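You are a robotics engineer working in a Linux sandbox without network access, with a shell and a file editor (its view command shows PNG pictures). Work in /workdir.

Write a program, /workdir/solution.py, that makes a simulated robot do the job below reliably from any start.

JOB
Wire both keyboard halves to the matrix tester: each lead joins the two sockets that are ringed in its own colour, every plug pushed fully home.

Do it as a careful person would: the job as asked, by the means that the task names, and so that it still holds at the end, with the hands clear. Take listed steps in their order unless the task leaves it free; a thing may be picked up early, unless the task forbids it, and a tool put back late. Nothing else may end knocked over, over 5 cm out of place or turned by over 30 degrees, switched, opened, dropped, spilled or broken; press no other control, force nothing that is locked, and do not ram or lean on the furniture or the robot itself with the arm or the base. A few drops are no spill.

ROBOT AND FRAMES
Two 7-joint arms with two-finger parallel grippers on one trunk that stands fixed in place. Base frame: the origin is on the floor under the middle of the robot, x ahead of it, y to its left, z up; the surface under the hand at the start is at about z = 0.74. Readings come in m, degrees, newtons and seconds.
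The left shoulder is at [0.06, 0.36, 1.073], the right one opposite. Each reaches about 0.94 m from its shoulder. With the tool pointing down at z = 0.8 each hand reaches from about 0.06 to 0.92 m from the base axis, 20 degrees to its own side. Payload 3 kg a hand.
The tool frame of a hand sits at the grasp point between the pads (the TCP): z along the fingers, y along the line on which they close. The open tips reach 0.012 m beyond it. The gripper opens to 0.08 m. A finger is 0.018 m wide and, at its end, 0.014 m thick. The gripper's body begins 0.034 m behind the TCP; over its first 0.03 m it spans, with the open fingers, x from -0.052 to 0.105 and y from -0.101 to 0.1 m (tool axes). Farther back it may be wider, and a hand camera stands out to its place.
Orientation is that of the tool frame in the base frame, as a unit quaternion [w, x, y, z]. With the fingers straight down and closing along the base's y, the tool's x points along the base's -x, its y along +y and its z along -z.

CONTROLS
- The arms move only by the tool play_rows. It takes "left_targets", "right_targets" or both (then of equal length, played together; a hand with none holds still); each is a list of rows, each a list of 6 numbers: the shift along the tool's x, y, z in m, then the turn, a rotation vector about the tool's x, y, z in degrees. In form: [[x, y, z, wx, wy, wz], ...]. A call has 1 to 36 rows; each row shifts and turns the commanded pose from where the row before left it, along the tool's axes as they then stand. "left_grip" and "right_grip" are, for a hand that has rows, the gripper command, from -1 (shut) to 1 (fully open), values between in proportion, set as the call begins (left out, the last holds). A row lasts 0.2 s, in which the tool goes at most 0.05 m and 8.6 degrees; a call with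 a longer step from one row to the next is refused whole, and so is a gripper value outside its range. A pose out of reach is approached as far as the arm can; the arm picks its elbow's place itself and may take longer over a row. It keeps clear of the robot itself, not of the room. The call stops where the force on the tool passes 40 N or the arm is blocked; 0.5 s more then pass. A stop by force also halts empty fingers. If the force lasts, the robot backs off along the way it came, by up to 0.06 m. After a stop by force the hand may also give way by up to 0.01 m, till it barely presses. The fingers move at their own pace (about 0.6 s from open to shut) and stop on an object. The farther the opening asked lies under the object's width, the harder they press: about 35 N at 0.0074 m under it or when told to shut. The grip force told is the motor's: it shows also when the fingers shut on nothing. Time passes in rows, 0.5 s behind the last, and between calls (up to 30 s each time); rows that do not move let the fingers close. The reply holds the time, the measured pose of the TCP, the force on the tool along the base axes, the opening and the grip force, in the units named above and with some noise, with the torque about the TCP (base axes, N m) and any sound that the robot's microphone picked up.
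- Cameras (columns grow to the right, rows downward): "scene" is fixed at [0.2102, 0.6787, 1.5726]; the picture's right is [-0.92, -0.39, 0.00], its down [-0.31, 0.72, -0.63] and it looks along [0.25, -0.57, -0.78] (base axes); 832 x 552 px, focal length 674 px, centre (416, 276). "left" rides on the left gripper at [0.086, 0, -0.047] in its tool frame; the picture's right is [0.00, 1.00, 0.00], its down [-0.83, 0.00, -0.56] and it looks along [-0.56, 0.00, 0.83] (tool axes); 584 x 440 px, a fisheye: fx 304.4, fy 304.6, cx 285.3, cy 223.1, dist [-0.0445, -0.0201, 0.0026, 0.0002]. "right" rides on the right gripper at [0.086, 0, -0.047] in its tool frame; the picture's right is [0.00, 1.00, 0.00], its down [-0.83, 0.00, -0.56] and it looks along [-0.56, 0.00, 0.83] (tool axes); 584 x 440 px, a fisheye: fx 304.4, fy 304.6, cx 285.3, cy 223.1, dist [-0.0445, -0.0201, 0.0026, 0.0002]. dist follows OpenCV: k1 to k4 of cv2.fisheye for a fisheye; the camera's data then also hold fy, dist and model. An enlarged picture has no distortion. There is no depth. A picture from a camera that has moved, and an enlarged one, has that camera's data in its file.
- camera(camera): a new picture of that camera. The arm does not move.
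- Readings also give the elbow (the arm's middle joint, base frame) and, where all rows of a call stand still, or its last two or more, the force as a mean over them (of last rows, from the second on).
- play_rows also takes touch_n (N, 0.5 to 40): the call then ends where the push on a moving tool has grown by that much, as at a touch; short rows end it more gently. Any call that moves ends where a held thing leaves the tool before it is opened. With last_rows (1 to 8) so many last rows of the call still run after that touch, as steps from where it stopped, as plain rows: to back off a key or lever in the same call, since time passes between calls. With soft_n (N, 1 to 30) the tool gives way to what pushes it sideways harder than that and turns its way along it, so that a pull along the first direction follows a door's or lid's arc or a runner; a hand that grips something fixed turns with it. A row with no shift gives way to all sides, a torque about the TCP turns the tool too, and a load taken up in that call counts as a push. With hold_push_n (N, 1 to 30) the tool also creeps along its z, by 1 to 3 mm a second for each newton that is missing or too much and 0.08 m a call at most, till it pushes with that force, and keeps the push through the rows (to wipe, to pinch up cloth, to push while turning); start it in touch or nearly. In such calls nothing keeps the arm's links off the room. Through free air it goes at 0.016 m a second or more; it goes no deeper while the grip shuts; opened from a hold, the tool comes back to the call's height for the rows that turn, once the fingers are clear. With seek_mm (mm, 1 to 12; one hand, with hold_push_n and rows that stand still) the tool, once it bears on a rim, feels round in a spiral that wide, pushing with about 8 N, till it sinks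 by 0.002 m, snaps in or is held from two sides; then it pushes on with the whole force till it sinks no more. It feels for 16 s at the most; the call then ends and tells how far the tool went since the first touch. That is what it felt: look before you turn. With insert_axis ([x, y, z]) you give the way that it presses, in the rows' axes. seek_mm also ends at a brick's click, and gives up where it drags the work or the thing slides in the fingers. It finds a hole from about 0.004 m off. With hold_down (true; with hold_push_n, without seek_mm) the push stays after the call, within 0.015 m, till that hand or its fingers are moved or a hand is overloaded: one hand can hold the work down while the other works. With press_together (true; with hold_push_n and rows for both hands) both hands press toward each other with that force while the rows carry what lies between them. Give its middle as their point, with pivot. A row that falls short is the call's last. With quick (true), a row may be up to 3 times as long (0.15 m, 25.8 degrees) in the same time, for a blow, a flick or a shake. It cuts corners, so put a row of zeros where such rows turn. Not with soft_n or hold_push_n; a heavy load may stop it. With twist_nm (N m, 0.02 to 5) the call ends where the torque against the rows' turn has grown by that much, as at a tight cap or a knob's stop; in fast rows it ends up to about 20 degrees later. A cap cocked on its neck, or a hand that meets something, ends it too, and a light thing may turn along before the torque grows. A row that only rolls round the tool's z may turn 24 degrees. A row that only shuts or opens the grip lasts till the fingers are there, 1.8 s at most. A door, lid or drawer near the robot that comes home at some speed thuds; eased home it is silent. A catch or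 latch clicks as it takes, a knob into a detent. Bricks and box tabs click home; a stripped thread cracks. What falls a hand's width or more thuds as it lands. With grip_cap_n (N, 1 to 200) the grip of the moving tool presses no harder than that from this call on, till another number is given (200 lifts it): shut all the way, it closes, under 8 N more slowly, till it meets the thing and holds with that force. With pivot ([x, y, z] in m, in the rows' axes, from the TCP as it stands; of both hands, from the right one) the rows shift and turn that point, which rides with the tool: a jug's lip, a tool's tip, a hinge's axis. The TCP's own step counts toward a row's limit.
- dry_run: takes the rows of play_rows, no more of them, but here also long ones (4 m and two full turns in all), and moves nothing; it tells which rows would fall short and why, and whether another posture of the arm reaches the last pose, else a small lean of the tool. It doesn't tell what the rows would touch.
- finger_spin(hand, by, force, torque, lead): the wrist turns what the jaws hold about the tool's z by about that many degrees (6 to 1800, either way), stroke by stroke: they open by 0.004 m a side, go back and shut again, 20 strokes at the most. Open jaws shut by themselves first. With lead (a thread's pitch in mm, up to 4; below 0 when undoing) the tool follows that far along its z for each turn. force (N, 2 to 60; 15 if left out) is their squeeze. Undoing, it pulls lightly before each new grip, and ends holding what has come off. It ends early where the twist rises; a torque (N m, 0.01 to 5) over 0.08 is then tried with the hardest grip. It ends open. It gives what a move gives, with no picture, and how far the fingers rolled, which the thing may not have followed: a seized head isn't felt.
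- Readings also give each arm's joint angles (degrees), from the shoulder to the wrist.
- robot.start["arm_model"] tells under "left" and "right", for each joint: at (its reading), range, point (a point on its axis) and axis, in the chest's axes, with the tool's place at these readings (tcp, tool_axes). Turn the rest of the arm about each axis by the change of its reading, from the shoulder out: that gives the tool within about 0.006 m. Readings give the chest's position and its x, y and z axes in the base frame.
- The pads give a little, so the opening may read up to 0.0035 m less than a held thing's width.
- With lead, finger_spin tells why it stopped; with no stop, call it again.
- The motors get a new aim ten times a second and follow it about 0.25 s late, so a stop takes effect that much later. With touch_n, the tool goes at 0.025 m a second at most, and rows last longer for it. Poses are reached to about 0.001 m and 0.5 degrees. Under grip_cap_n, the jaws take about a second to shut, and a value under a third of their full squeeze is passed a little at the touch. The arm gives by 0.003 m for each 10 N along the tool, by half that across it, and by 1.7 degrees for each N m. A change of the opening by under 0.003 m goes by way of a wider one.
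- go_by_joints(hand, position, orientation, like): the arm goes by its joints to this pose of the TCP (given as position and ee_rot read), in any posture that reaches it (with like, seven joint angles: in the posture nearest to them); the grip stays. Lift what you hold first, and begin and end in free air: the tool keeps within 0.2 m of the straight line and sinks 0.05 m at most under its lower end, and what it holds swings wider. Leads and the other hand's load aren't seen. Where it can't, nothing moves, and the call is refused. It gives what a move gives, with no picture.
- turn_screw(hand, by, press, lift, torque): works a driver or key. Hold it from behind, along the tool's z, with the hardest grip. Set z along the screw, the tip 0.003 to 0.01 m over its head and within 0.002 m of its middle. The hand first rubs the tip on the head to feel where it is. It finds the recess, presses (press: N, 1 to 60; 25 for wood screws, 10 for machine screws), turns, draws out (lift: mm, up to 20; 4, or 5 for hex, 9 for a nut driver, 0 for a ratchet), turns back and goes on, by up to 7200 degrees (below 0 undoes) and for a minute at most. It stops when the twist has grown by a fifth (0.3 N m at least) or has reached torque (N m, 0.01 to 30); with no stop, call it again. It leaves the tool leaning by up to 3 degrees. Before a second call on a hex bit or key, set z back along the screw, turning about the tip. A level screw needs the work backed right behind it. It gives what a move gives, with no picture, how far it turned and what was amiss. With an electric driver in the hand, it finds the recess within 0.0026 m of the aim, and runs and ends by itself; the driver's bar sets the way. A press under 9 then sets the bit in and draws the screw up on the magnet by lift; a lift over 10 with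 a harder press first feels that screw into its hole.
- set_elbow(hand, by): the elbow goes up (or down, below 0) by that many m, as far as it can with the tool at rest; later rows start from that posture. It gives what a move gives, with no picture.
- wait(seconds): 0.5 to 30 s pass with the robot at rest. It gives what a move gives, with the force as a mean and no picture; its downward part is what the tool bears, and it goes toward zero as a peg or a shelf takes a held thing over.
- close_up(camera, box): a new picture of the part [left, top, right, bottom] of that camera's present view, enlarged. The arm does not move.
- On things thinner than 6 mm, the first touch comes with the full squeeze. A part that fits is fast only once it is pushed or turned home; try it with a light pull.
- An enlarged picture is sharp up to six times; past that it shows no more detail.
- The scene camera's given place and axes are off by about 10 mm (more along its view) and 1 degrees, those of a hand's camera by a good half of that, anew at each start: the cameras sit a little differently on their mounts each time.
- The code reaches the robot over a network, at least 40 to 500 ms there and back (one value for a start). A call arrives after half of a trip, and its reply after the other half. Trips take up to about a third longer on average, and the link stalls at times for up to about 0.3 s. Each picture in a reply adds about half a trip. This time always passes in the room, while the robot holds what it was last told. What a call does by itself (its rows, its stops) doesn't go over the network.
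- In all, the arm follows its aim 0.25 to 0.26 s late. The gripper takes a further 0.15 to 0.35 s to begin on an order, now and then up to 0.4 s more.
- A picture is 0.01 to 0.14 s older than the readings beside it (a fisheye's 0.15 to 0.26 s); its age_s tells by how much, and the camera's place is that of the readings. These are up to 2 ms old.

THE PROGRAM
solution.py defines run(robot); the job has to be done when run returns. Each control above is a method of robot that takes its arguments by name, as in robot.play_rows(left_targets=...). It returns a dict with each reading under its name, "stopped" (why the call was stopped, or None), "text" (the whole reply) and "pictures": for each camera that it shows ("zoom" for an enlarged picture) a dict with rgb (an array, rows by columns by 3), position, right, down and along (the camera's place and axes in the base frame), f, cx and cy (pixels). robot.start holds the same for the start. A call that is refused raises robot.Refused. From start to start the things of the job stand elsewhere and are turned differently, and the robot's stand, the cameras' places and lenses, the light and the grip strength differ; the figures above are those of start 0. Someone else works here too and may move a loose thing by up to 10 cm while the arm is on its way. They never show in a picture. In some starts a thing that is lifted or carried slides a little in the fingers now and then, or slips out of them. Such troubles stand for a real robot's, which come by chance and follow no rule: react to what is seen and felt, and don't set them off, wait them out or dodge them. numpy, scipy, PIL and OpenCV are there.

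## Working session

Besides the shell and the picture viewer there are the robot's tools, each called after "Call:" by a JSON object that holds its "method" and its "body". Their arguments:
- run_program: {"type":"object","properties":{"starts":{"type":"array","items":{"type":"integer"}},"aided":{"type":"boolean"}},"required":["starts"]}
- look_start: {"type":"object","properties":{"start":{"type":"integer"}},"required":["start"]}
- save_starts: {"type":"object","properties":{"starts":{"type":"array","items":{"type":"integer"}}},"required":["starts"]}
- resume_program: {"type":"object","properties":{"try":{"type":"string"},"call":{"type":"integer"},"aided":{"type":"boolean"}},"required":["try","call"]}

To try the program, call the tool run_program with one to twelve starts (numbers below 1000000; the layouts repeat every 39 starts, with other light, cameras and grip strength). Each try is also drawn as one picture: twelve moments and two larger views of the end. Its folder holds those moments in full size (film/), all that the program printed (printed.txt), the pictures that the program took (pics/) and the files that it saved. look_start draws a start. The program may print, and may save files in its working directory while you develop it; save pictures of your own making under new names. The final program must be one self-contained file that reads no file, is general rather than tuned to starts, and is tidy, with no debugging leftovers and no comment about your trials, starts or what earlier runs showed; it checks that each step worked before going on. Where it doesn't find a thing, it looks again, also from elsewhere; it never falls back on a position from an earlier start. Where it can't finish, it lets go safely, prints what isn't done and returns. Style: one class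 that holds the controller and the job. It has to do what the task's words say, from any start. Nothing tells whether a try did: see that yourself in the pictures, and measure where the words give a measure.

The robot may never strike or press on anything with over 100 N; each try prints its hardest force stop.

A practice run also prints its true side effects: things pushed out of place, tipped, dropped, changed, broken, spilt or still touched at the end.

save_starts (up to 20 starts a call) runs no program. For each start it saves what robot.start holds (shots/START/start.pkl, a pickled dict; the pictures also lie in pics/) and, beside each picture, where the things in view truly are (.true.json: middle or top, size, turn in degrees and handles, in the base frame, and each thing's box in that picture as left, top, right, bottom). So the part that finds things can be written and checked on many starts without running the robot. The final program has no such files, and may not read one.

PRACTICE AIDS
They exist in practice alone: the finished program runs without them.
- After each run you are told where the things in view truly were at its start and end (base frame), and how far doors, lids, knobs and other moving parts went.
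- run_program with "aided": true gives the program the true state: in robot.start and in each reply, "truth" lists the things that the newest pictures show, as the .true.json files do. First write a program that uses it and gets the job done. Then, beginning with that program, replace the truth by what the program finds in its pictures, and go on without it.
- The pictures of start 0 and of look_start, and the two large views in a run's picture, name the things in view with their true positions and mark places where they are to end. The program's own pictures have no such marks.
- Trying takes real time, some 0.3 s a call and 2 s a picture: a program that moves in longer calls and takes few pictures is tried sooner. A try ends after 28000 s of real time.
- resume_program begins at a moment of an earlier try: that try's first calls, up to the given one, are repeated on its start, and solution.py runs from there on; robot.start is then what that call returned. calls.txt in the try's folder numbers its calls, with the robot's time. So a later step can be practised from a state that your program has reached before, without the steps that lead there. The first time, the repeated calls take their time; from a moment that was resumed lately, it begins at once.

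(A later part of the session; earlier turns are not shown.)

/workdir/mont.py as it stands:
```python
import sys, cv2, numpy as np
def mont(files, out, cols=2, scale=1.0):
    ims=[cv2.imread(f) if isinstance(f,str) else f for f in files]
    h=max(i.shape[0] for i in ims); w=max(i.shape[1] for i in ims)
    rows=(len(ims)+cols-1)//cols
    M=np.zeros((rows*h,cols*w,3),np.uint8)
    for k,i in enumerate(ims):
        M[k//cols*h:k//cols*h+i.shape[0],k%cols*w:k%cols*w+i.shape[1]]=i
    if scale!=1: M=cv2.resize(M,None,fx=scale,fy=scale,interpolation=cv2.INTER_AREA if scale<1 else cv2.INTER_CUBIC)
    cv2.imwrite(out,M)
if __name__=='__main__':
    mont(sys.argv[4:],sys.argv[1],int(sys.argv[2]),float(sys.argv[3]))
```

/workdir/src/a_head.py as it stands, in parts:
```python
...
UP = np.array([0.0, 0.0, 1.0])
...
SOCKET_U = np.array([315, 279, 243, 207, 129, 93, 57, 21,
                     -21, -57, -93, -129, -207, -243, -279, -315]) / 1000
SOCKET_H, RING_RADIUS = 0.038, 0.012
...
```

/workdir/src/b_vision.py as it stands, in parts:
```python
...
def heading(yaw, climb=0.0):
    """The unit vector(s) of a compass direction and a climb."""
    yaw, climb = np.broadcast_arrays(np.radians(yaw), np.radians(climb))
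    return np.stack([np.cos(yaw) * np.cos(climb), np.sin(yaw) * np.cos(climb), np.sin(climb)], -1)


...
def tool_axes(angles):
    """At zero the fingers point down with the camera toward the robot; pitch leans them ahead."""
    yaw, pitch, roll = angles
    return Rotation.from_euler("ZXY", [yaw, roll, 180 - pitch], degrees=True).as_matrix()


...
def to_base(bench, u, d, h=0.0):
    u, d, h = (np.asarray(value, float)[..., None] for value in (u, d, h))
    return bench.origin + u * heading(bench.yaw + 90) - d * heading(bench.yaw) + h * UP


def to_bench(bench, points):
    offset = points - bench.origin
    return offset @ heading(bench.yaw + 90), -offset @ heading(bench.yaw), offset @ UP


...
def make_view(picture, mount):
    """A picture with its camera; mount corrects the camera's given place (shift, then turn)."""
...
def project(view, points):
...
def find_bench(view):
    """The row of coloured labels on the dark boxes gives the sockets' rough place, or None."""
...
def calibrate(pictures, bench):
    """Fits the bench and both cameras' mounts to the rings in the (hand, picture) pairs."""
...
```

View /workdir/start0/pics/000_scene.png

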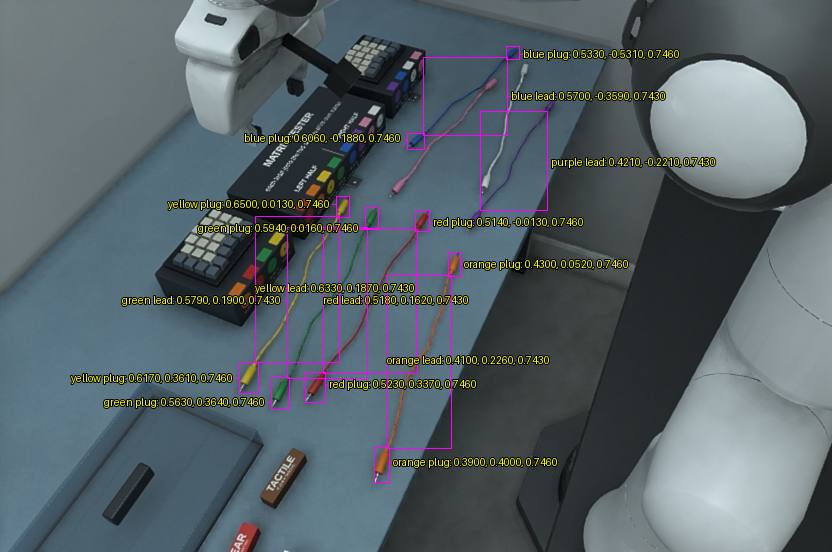

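```bash
cd /workdir && ls runs/004_start0/pics | tr '\n' ' ' ; echo; ls runs/005_start0/pics | tr '\n' ' '; echo; ls runs/006_start0/pics | tr '\n' ' '; python3 mont.py view/a.png 3 0.8 runs/004_start0/pics/040*.png runs/004_start0/pics/045*.png runs/004_start0/pics/047*.png runs/004_start0/pics/056*.png runs/005_start0/pics/061*.png runs/005_start0/pics/098*.png; cat runs/006_start0/printed.txt | head -70
```

```text
000_left.json 000_left.png 000_right.json 000_right.png 000_scene.json 000_scene.png 007_left.json 007_left.png 009_left.json 009_left.png 012_left.json 012_left.png 014_left.json 014_left.png 016_left.json 016_left.png 019_left.json 019_left.png 022_right.json 022_right.png 025_right.json 025_right.png 027_right.json 027_right.png 030_right.json 030_right.png 032_right.json 032_right.png 034_right.json 034_right.png 038_left.json 038_left.png 040_zoom.json 040_zoom.png 045_zoom.json 045_zoom.png 047_zoom.json 047_zoom.png 049_zoom.json 049_zoom.png 050_left.json 050_left.png 053_left.json 053_left.png 055_left.json 055_left.png 056_zoom.json 056_zoom.png 059_right.json 059_right.png 060_zoom.json 060_zoom.png 061_scene.json 061_scene.png 
057_zoom.json 057_zoom.png 061_zoom.json 061_zoom.png 076_zoom.json 076_zoom.png 077_zoom.json 077_zoom.png 078_scene.json 078_scene.png 082_zoom.json 082_zoom.png 098_zoom.json 098_zoom.png 139_zoom.json 139_zoom.png 
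051_left.json 051_left.png 054_left.json 054_left.png 056_left.json 056_left.png 059_left.json 059_left.png 061_left.json 061_left.png 062_scene.json 062_scene.png 064_left.json 064_left.png 065_scene.json 065_scene.png 067_scene.json 067_scene.png 069_scene.json 069_scene.png 071_scene.json 071_scene.png 073_scene.json 073_scene.png 075_scene.json 075_scene.png 079_zoom.json 079_zoom.png 087_left.json 087_left.png 088_scene.json 088_scene.png #1 t=51.3 [0.5789, 0.3602, 0.9995] [0.1, 0.5, -0.1] 0.0107 None None 3.9
    truth [([0.588, 0.177, 0.75], -135.0, 70), ([0.579, 0.36, 0.992], 89.0, 91)]
#3 t=53.6 [0.5683, 0.3493, 1.1207] [-0.7, -0.2, -0.6] 0.0107 None None 4.2
    truth [([0.45, 0.35, 0.81], 178.0, 9), ([0.569, 0.349, 1.112], 26.0, 91)]
#5 t=55.2 [0.5682, 0.3493, 1.1206] [0.2, -0.6, -0.5] 0.0107 None None 
    truth [([0.481, 0.349, 0.804], 178.0, 2), ([0.569, 0.349, 1.112], 26.0, 91)]
#7 t=56.4 [0.5682, 0.3493, 1.1206] [0.5, 0.0, -0.3] 0.0106 None None 
    truth [([0.49, 0.349, 0.803], 178.0, 1), ([0.569, 0.349, 1.112], 26.0, 91)]
    truth [([0.49, 0.349, 0.803], 178.0, 1), ([0.569, 0.349, 1.112], 26.0, 91)]
#10 t=59.6 [0.5248, 0.2852, 1.1214] [-0.2, 0.4, -0.5] 0.011 None None 4.9
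    truth [([0.498, 0.349, 0.802], 108.0, 2), ([0.525, 0.285, 1.113], -48.0, 91)]
    truth [([0.498, 0.349, 0.802], 107.0, 2), ([0.525, 0.285, 1.113], -48.0, 91)]
#13 t=61.3 [0.5384, 0.2467, 1.0406] [-0.2, 0.0, 0.3] 0.0107 None None 2.5
    truth [([0.502, 0.35, 0.76], 104.0, 37), ([0.539, 0.246, 1.032], -46.0, 91)]
#15 t=63.2 [0.5635, 0.1709, 0.9797] [-0.4, 0.9, 0.4] 0.0107 None None 3.3
    truth [([0.493, 0.342, 0.748], 148.0, 77), ([0.564, 0.171, 0.971], -47.0, 91)]
#17 t=64.9 [0.5874, 0.1057, 0.9095] [-0.3, 1.8, -1.2] 0.0107 None None 2.9
    truth [([0.504, 0.343, 0.746], -173.0, 90), ([0.588, 0.105, 0.901], -46.0, 91)]
#19 t=66.6 [0.6082, 0.0486, 0.8514] [-0.2, 0.7, -0.7] 0.0107 None None 3.1
    truth [([0.504, 0.345, 0.746], -173.0, 90), ([0.608, 0.048, 0.843], -46.0, 91)]
#21 t=69.1 [0.6223, 0.0062, 0.8303] [-0.1, 0.4, -0.3] 0.0107 None None 5.4
    truth [([0.51, 0.285, 0.746], -172.0, 90), ([0.622, 0.006, 0.822], 29.0, 91)]
#23 t=70.6 [0.6234, 0.007, 0.786] [0.9, 0.3, 0.6] 0.0107 None None 2.6
#24 t=71.6 [0.6433, 0.0076, 0.7856] [-0.7, -0.5, -0.7] 0.0107 None None 1.6
#25 t=72.5 [0.6436, 0.0069, 0.7863] [-0.6, -0.9, 0.5] 0.0107 None None 1.5
#27 t=75.4 [0.6616, 0.0077, 0.7862] [-16.5, 6.7, 3.6] 0.0107 None snap 5.5
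#28 t=76.5 [0.6616, 0.0077, 0.7861] [-3.0, 3.3, -0.6] 0.0107 None None 2.4
#29 t=78.1 [0.6616, 0.0077, 0.7862] [0.5, -0.1, -0.5] 0.0196 None None 1.3
#30 t=79.1 [0.6573, 0.0056, 0.8371] [0.3, 0.7, -0.3] 0.0196 None None 0.7
#31 t=81.4 [0.55, 0.1979, 0.9524] [-0.2, 0.5, 0.2] 0.0196 None None 1.4
    truth [([0.51, 0.285, 0.746], -172.0, 90), ([0.662, 0.008, 0.778], 55.0, 90)]
    truth [([0.51, 0.285, 0.746], -172.0, 90), ([0.662, 0.008, 0.778], 55.0, 90)]
```

View /workdir/view/a.png

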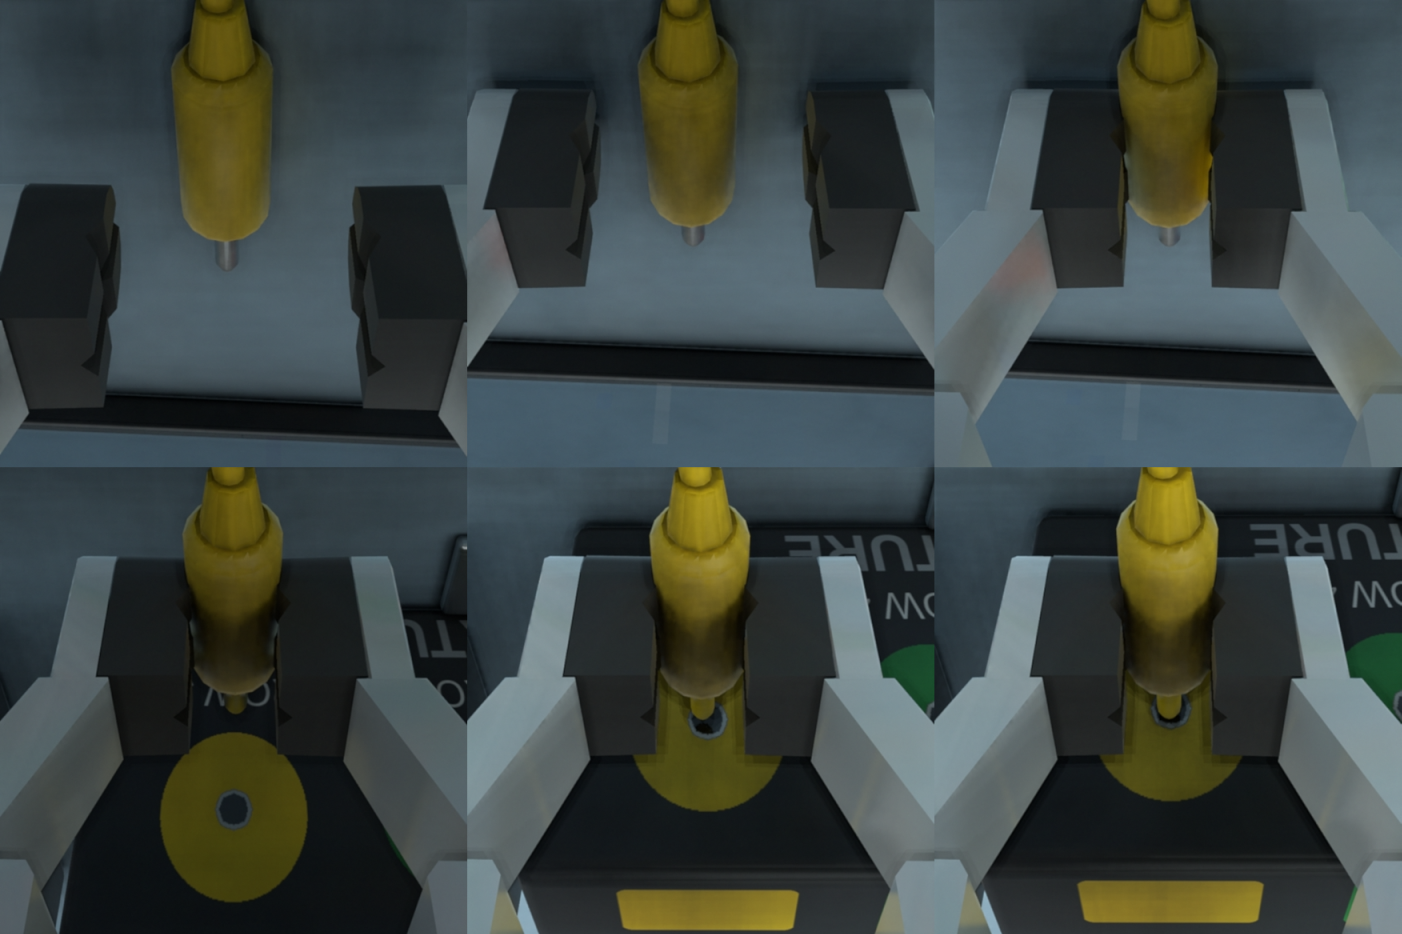

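View /workdir/runs/006_start0/film.png

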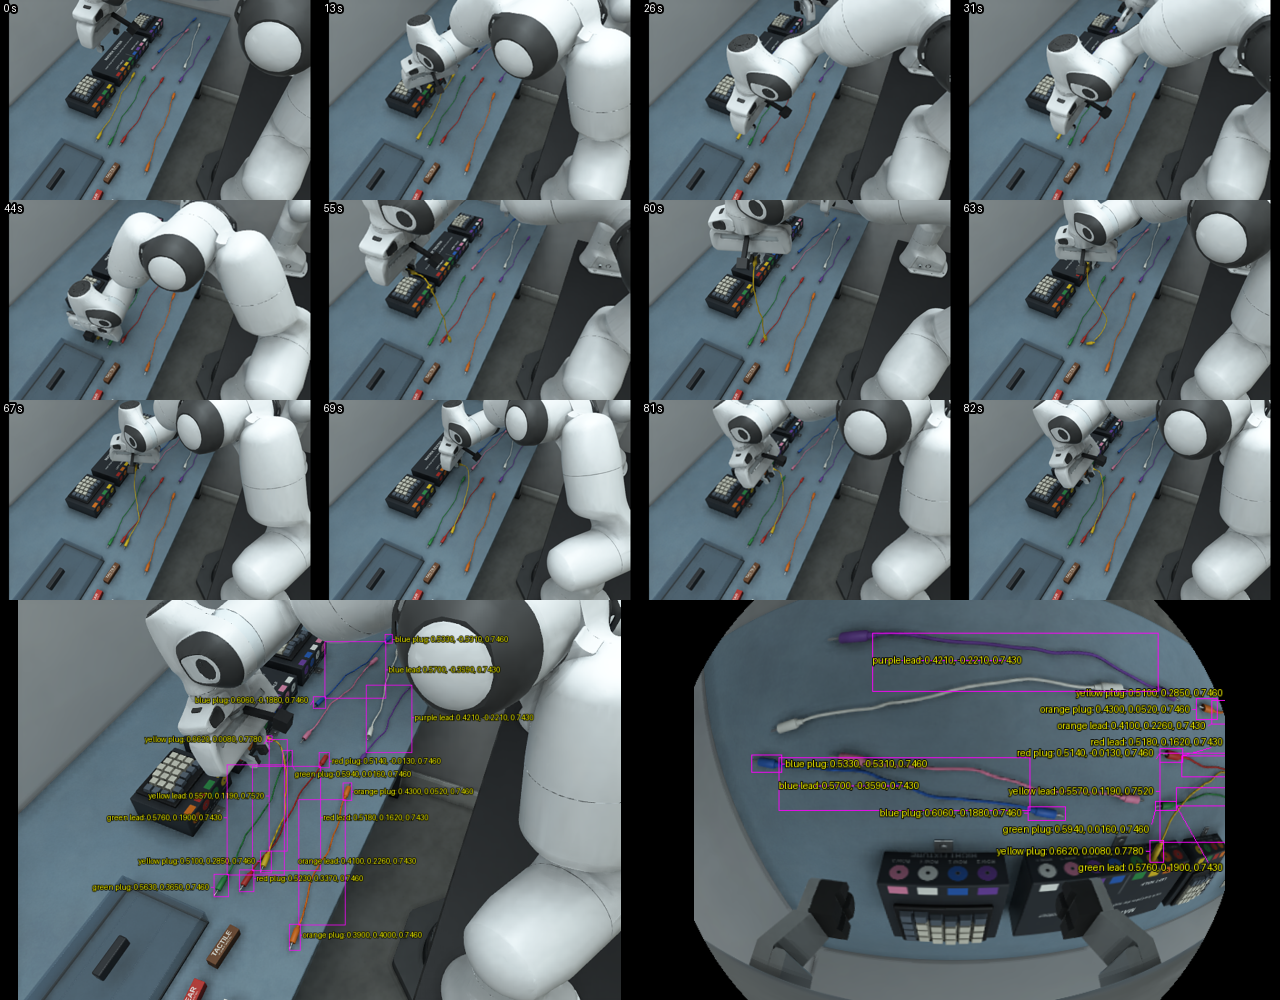

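```bash
cd /workdir && cat > off.py <<'EOF'
import pickle,json,time,sys,glob,os
exec(open('/workdir/src/a_head.py').read()+open('/workdir/src/b_vision.py').read())
from mont import mont
def loadpic(png):
    d=json.load(open(png[:-4]+'.json')); d['rgb']=cv2.imread(png)[...,::-1].copy(); return d
EOF
cat > t8.py <<'EOF'
from off import *
m=np.load('left_cal0.npy'); print(m)
p=loadpic('runs/006_start0/pics/079_zoom.png'); print({k:v for k,v in p.items() if k!='rgb'})
v=make_view(p,m)
tcp=np.array([0.6436,0.0069,0.7863])
nose=tcp+[0.0118,0,-0.0083]; ax=heading(0)
im=cv2.resize(p['rgb'][...,::-1],None,fx=2,fy=2,interpolation=cv2.INTER_CUBIC)
im=(255*(im/255.)**0.7).astype(np.uint8)
for back,r in ((0,0.006),(0.026,0.006),(0.026,0.004),(0.036,0.0027),(-0.014,0.002)):
    t=np.linspace(0,6.283,40)
    P=nose-back*ax+r*(np.cos(t)[:,None]*[0,1,0]+np.sin(t)[:,None]*UP)
    for q in project(v,P): cv2.circle(im,(int(q[0]*2+1),int(q[1]*2+1)),1,(0,0,255),-1)
cv2.imwrite('view/a.png',im[:900,200:1000])
pics=[('left',loadpic(f'runs/004_start0/pics/{n:03d}_left.png')) for n in (7,9,12,14,16,19)]+[('right',loadpic(f'runs/004_start0/pics/{n:03d}_right.png')) for n in (22,25,27,30,32,34)]
b=find_bench(make_view(loadpic('runs/004_start0/pics/000_left.png'),np.zeros(6)));print(b)
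t=time.time(); b,mounts,s=calibrate(pics,b); print(time.time()-t,b,{k:np.round(x*1e3,2) for k,x in mounts.items()},len(s),np.round(m*1e3,2),np.round(np.load('right_cal0.npy')*1e3,2))
print(to_base(b,SOCKET_U,0,SOCKET_H).round(4)[[3,6]])
EOF
python3 t8.py
```

```text
[ 0.00108884  0.00053665 -0.00216706  0.00761323 -0.00466951  0.00792609]
{'position': [0.5582, 0.0057, 0.8334], 'right': [-0.0009, 1.0, 0.002], 'down': [0.8265, -0.0004, 0.563], 'along': [0.563, 0.0022, -0.8265], 'f': 912.3, 'cx': 293.1, 'cy': -204.2, 'age_s': 0.199}
namespace(origin=array([ 0.6775004 , -0.04809163,  0.74      ]), yaw=np.float64(0.5))
12.957043170928955 namespace(origin=array([ 0.67309746, -0.05080601,  0.73977219]), yaw=np.float64(-0.18142229946277144)) {'left': array([ 0.74,  0.27, -1.25,  6.21, -7.77,  4.14]), 'right': array([ 0.07,  3.07,  2.03, -7.81,  5.09, -0.05])} 88 [ 1.09  0.54 -2.17  7.61 -4.67  7.93] [-1.01  2.71  1.49 -6.91  5.6  -2.  ]
[[0.6738 0.1562 0.7778]
 [0.6733 0.0062 0.7778]]
```

View /workdir/view/a.png

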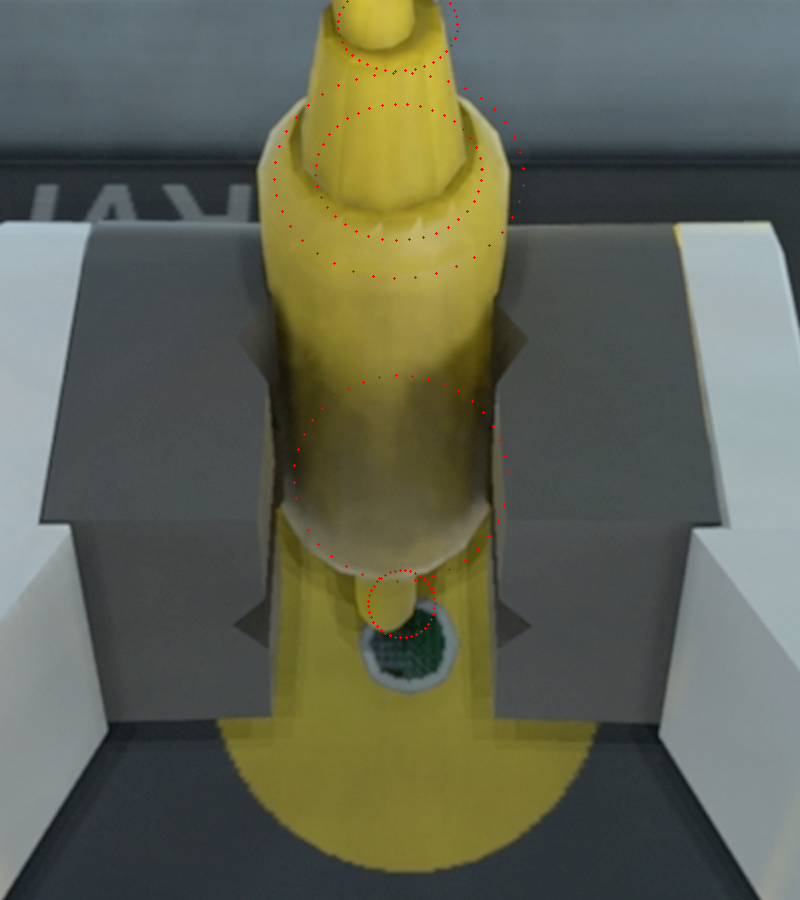

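```bash
cd /workdir && cat > t9.py <<'EOF'
from off import *
CR=np.array([[0,1,0],[-0.829,0,-0.559],[-0.559,0,0.829]])
def pic(target,az,el,dist,yaw,pitch):
    R=tool_axes((yaw,pitch,0)); c=target-dist*heading(az,-el)
    return dict(rgb=(),position=c,right=R@CR[0],down=R@CR[1],along=R@CR[2],f=304.4,fy=304.4,cx=290,cy=220,model='fisheye',dist=[-0.0445,-0.02,0.0026,0.0002]), c-R@CAMERA_IN_TOOL
def test(V):
    b=Record(origin=np.array([0.67,0,0.74]),yaw=0); T=to_base(b,0.168,0,SOCKET_H)
    P=[pic(T,*v) for v in V]
    def f(x):
        bb=Record(origin=b.origin+x[:3],yaw=np.degrees(x[3])); S=to_base(bb,SOCKET_U[:8],0,SOCKET_H)
        return np.concatenate([project(make_view(p,x[4:10]+x[10+6*i:16+6*i]),S) for i,(p,_) in enumerate(P)]).ravel()
    n=10+6*len(V); f0=f(np.zeros(n)); J=np.array([(f(np.eye(n)[i]*1e-6)-f0)/1e-6 for i in range(n)]).T
    px=f0.reshape(-1,2); ok=np.repeat((np.abs(px-[290,220])<[265,205]).all(1),2); J=J[ok]
    G=np.linalg.pinv(J[:,:10]); C=0.15**2*np.eye(len(J))+J[:,10:]@np.diag(np.tile([1e-8]*3+[3e-4**2]*3,len(V)))@J[:,10:].T
    s=np.sqrt(np.diag(G@C@G.T))*1e3
    print('n',ok.sum()//2,'bench',s[:4].round(2),'mount',s[4:].round(2))
    print('   tcp',[np.round(to_bench(b,t),2).tolist() for _,t in P]); print('   v range',[(int(q[:,1].min()),int(q[:,1].max())) for q in px.reshape(len(V),8,2)])
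test([(0,45,.25,0,0),(40,45,.22,40,0),(-40,45,.22,-40,0),(0,35,.2,0,25),(0,60,.25,0,-20),(0,40,.17,0,10)])
test([(0,45,.25,0,0),(30,55,.22,75,-10),(-30,55,.22,-75,-10),(0,35,.2,0,25),(0,55,.22,0,-20),(0,40,.17,0,10)])
test([(0,40,.27,0,0),(35,50,.2,80,-5),(-35,50,.2,-80,-5),(0,35,.2,0,25),(0,55,.2,0,-20),(0,45,.15,0,10)])
test([(0,35,.28,0,10),(45,50,.2,80,0),(-45,50,.2,-80,0),(0,35,.18,0,25),(0,55,.2,0,-15),(0,50,.15,0,10)])
EOF
python3 t9.py
```

```text
n 48 bench [0.24 0.16 0.28 1.23] mount [0.28 0.31 0.23 1.02 0.9  0.97]
   tcp [[0.17, 0.09, 0.17], [0.12, 0.05, 0.15], [0.21, 0.05, 0.15], [0.17, 0.07, 0.15], [0.17, 0.06, 0.18], [0.17, 0.04, 0.12]]
   v range [(271, 277), (162, 340), (162, 340), (199, 202), (295, 303), (245, 251)]
n 48 bench [0.21 0.11 0.24 1.13] mount [0.17 0.23 0.2  0.86 0.83 0.92]
   tcp [[0.17, 0.09, 0.17], [0.18, 0.09, 0.16], [0.16, 0.09, 0.16], [0.17, 0.07, 0.15], [0.17, 0.06, 0.14], [0.17, 0.04, 0.12]]
   v range [(271, 277), (42, 365), (42, 365), (199, 202), (315, 329), (245, 251)]
n 46 bench [0.19 0.11 0.25 1.05] mount [0.15 0.22 0.21 0.83 0.75 0.85]
   tcp [[0.17, 0.12, 0.16], [0.17, 0.09, 0.14], [0.16, 0.09, 0.14], [0.17, 0.07, 0.15], [0.17, 0.05, 0.13], [0.17, 0.01, 0.11]]
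   v range [(296, 304), (13, 363), (13, 363), (199, 202), (313, 329), (224, 225)]
n 46 bench [0.2  0.1  0.29 1.07] mount [0.16 0.24 0.22 0.81 0.77 0.84]
   tcp [[0.17, 0.14, 0.17], [0.16, 0.08, 0.14], [0.17, 0.08, 0.14], [0.17, 0.05, 0.13], [0.17, 0.04, 0.13], [0.17, 0.0, 0.12]]
   v range [(273, 277), (5, 347), (5, 347), (199, 202), (291, 303), (199, 203)]
```

```bash
cd /workdir && cat > t10.py <<'EOF'
from off import *
pics=[('left',loadpic(f'runs/004_start0/pics/{n:03d}_left.png')) for n in (7,9,12,14,16,19)]+[('right',loadpic(f'runs/004_start0/pics/{n:03d}_right.png')) for n in (22,25,27,30,32,34)]
b=Record(origin=np.array([0.6775,-0.048,0.74]),yaw=0.5)
b,mounts,S=calibrate(pics,b); pickle.dump((b,mounts,S),open('view/cal.pkl','wb'))
EOF
python3 t10.py; cat > t11.py <<'EOF'
from off import *
np.set_printoptions(suppress=True,linewidth=200)
pics=[('left',loadpic(f'runs/004_start0/pics/{n:03d}_left.png')) for n in (7,9,12,14,16,19)]+[('right',loadpic(f'runs/004_start0/pics/{n:03d}_right.png')) for n in (22,25,27,30,32,34)]
b,mounts,S=pickle.load(open('view/cal.pkl','rb'))
for hand in SIDE:
  for free in ([],[0],[1,2],[0,1,2],[0,1,2,3],[4],[5],[0,1,2,3,4,5]):
    ss=[s for s in S if s.hand==hand]
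    def f(x):
        bb=Record(origin=x[:3],yaw=np.degrees(x[3])); e=np.zeros(6); e[free]=x[10:]
        U=SOCKET_U*(1+e[4])+e[5]*np.sign(SOCKET_U)*(abs(SOCKET_U)>0.17)
        out=[]
        for i in sorted({s.view for s in ss}):
            p=dict(pics[i][1],rgb=()); p['f']*=1+e[0];p['fy']*=1+e[0];p['cx']+=e[1]*1e3;p['cy']+=e[2]*1e3;p['dist']=list(np.array(p['dist'])+[e[3],0,0,0])
            q=[s for s in ss if s.view==i]
            out.append(project(make_view(p,x[4:10]),to_base(bb,U[[s.socket for s in q]],0,SOCKET_H))-[s.pixel for s in q])
        return np.concatenate(out).ravel()
    r=least_squares(f,np.r_[b.origin,0,mounts[hand],np.zeros(len(free))],x_scale=1e-3)
    bb=Record(origin=r.x[:3],yaw=np.degrees(r.x[3]))
    print(hand,free,'rms %.3f'%np.sqrt(np.mean(r.fun**2)),(to_base(bb,0.168*SIDE[hand],0)*1e3-[0,168*SIDE[hand],0]).round(1),(r.x[3:]*1e3).round(1))
EOF
python3 t11.py
```

```text
left [] rms 0.198 [673.7 -49.9 740.2] [-5.2  1.6  0.9 -1.5  7.5 -7.7  5.3]
left [0] rms 0.198 [673.7 -49.9 740.2] [-5.3  1.5  1.  -1.3  7.7 -7.5  5.4 -0.9]
left [1, 2] rms 0.181 [673.7 -49.7 740.3] [-6.4  1.5  0.8 -1.4  4.8  7.6  5.7  4.2  0.5]
left [0, 1, 2] rms 0.180 [673.7 -49.7 740.3] [-6.4  1.5  0.8 -1.7  4.6  8.4  5.6  1.2  4.5  0.5]
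left [0, 1, 2, 3] rms 0.180 [673.7 -49.7 740.3] [-6.3  1.5  0.8 -1.7  4.7  8.6  5.6  1.1  4.6  0.5  0.2]
left [4] rms 0.190 [673.7 -51.  739.5] [-5.1  1.6  0.3 -2.1  7.5 -7.9  5.3  5.6]
left [5] rms 0.198 [673.7 -49.9 740.3] [-5.2  1.5  1.  -1.5  7.5 -7.7  5.3 -0. ]
left [0, 1, 2, 3, 4, 5] rms 0.170 [673.6 -51.  739.5] [-6.4  1.5  0.3 -1.4  5.6  6.6  5.8 -2.9  3.9  0.5  1.1  7.2 -0.2]
right [] rms 0.173 [672.5 -51.7 739.8] [-0.7 -0.9  3.1  2.  -7.4  5.5 -1.6]
right [0] rms 0.166 [672.5 -51.7 739.7] [-0.9 -0.9  3.   1.2 -8.1  5.8 -1.4  3.6]
right [1, 2] rms 0.173 [672.5 -51.7 739.8] [-0.8 -0.9  3.2  2.  -7.7  6.6 -1.5  0.3  0.1]
right [0, 1, 2] rms 0.166 [672.5 -51.7 739.7] [-0.8 -0.9  3.   1.2 -8.1  5.  -1.4  3.7 -0.2 -0. ]
right [0, 1, 2, 3] rms 0.166 [672.5 -51.7 739.7] [-0.8 -0.9  3.   1.1 -8.2  5.3 -1.4  4.  -0.1  0.  -0.5]
right [4] rms 0.164 [672.5 -50.8 739.1] [-0.7 -0.9  2.6  1.5 -7.4  5.6 -1.6  5.1]
right [5] rms 0.172 [672.5 -51.8 739.8] [-0.6 -0.9  3.2  2.1 -7.4  5.5 -1.6 -0.1]
right [0, 1, 2, 3, 4, 5] rms 0.161 [672.5 -50.9 739.2] [-0.8 -0.9  2.6  1.3 -7.4  5.9 -1.5  1.1  0.1 -0.   0.6  5.  -0.1]
```

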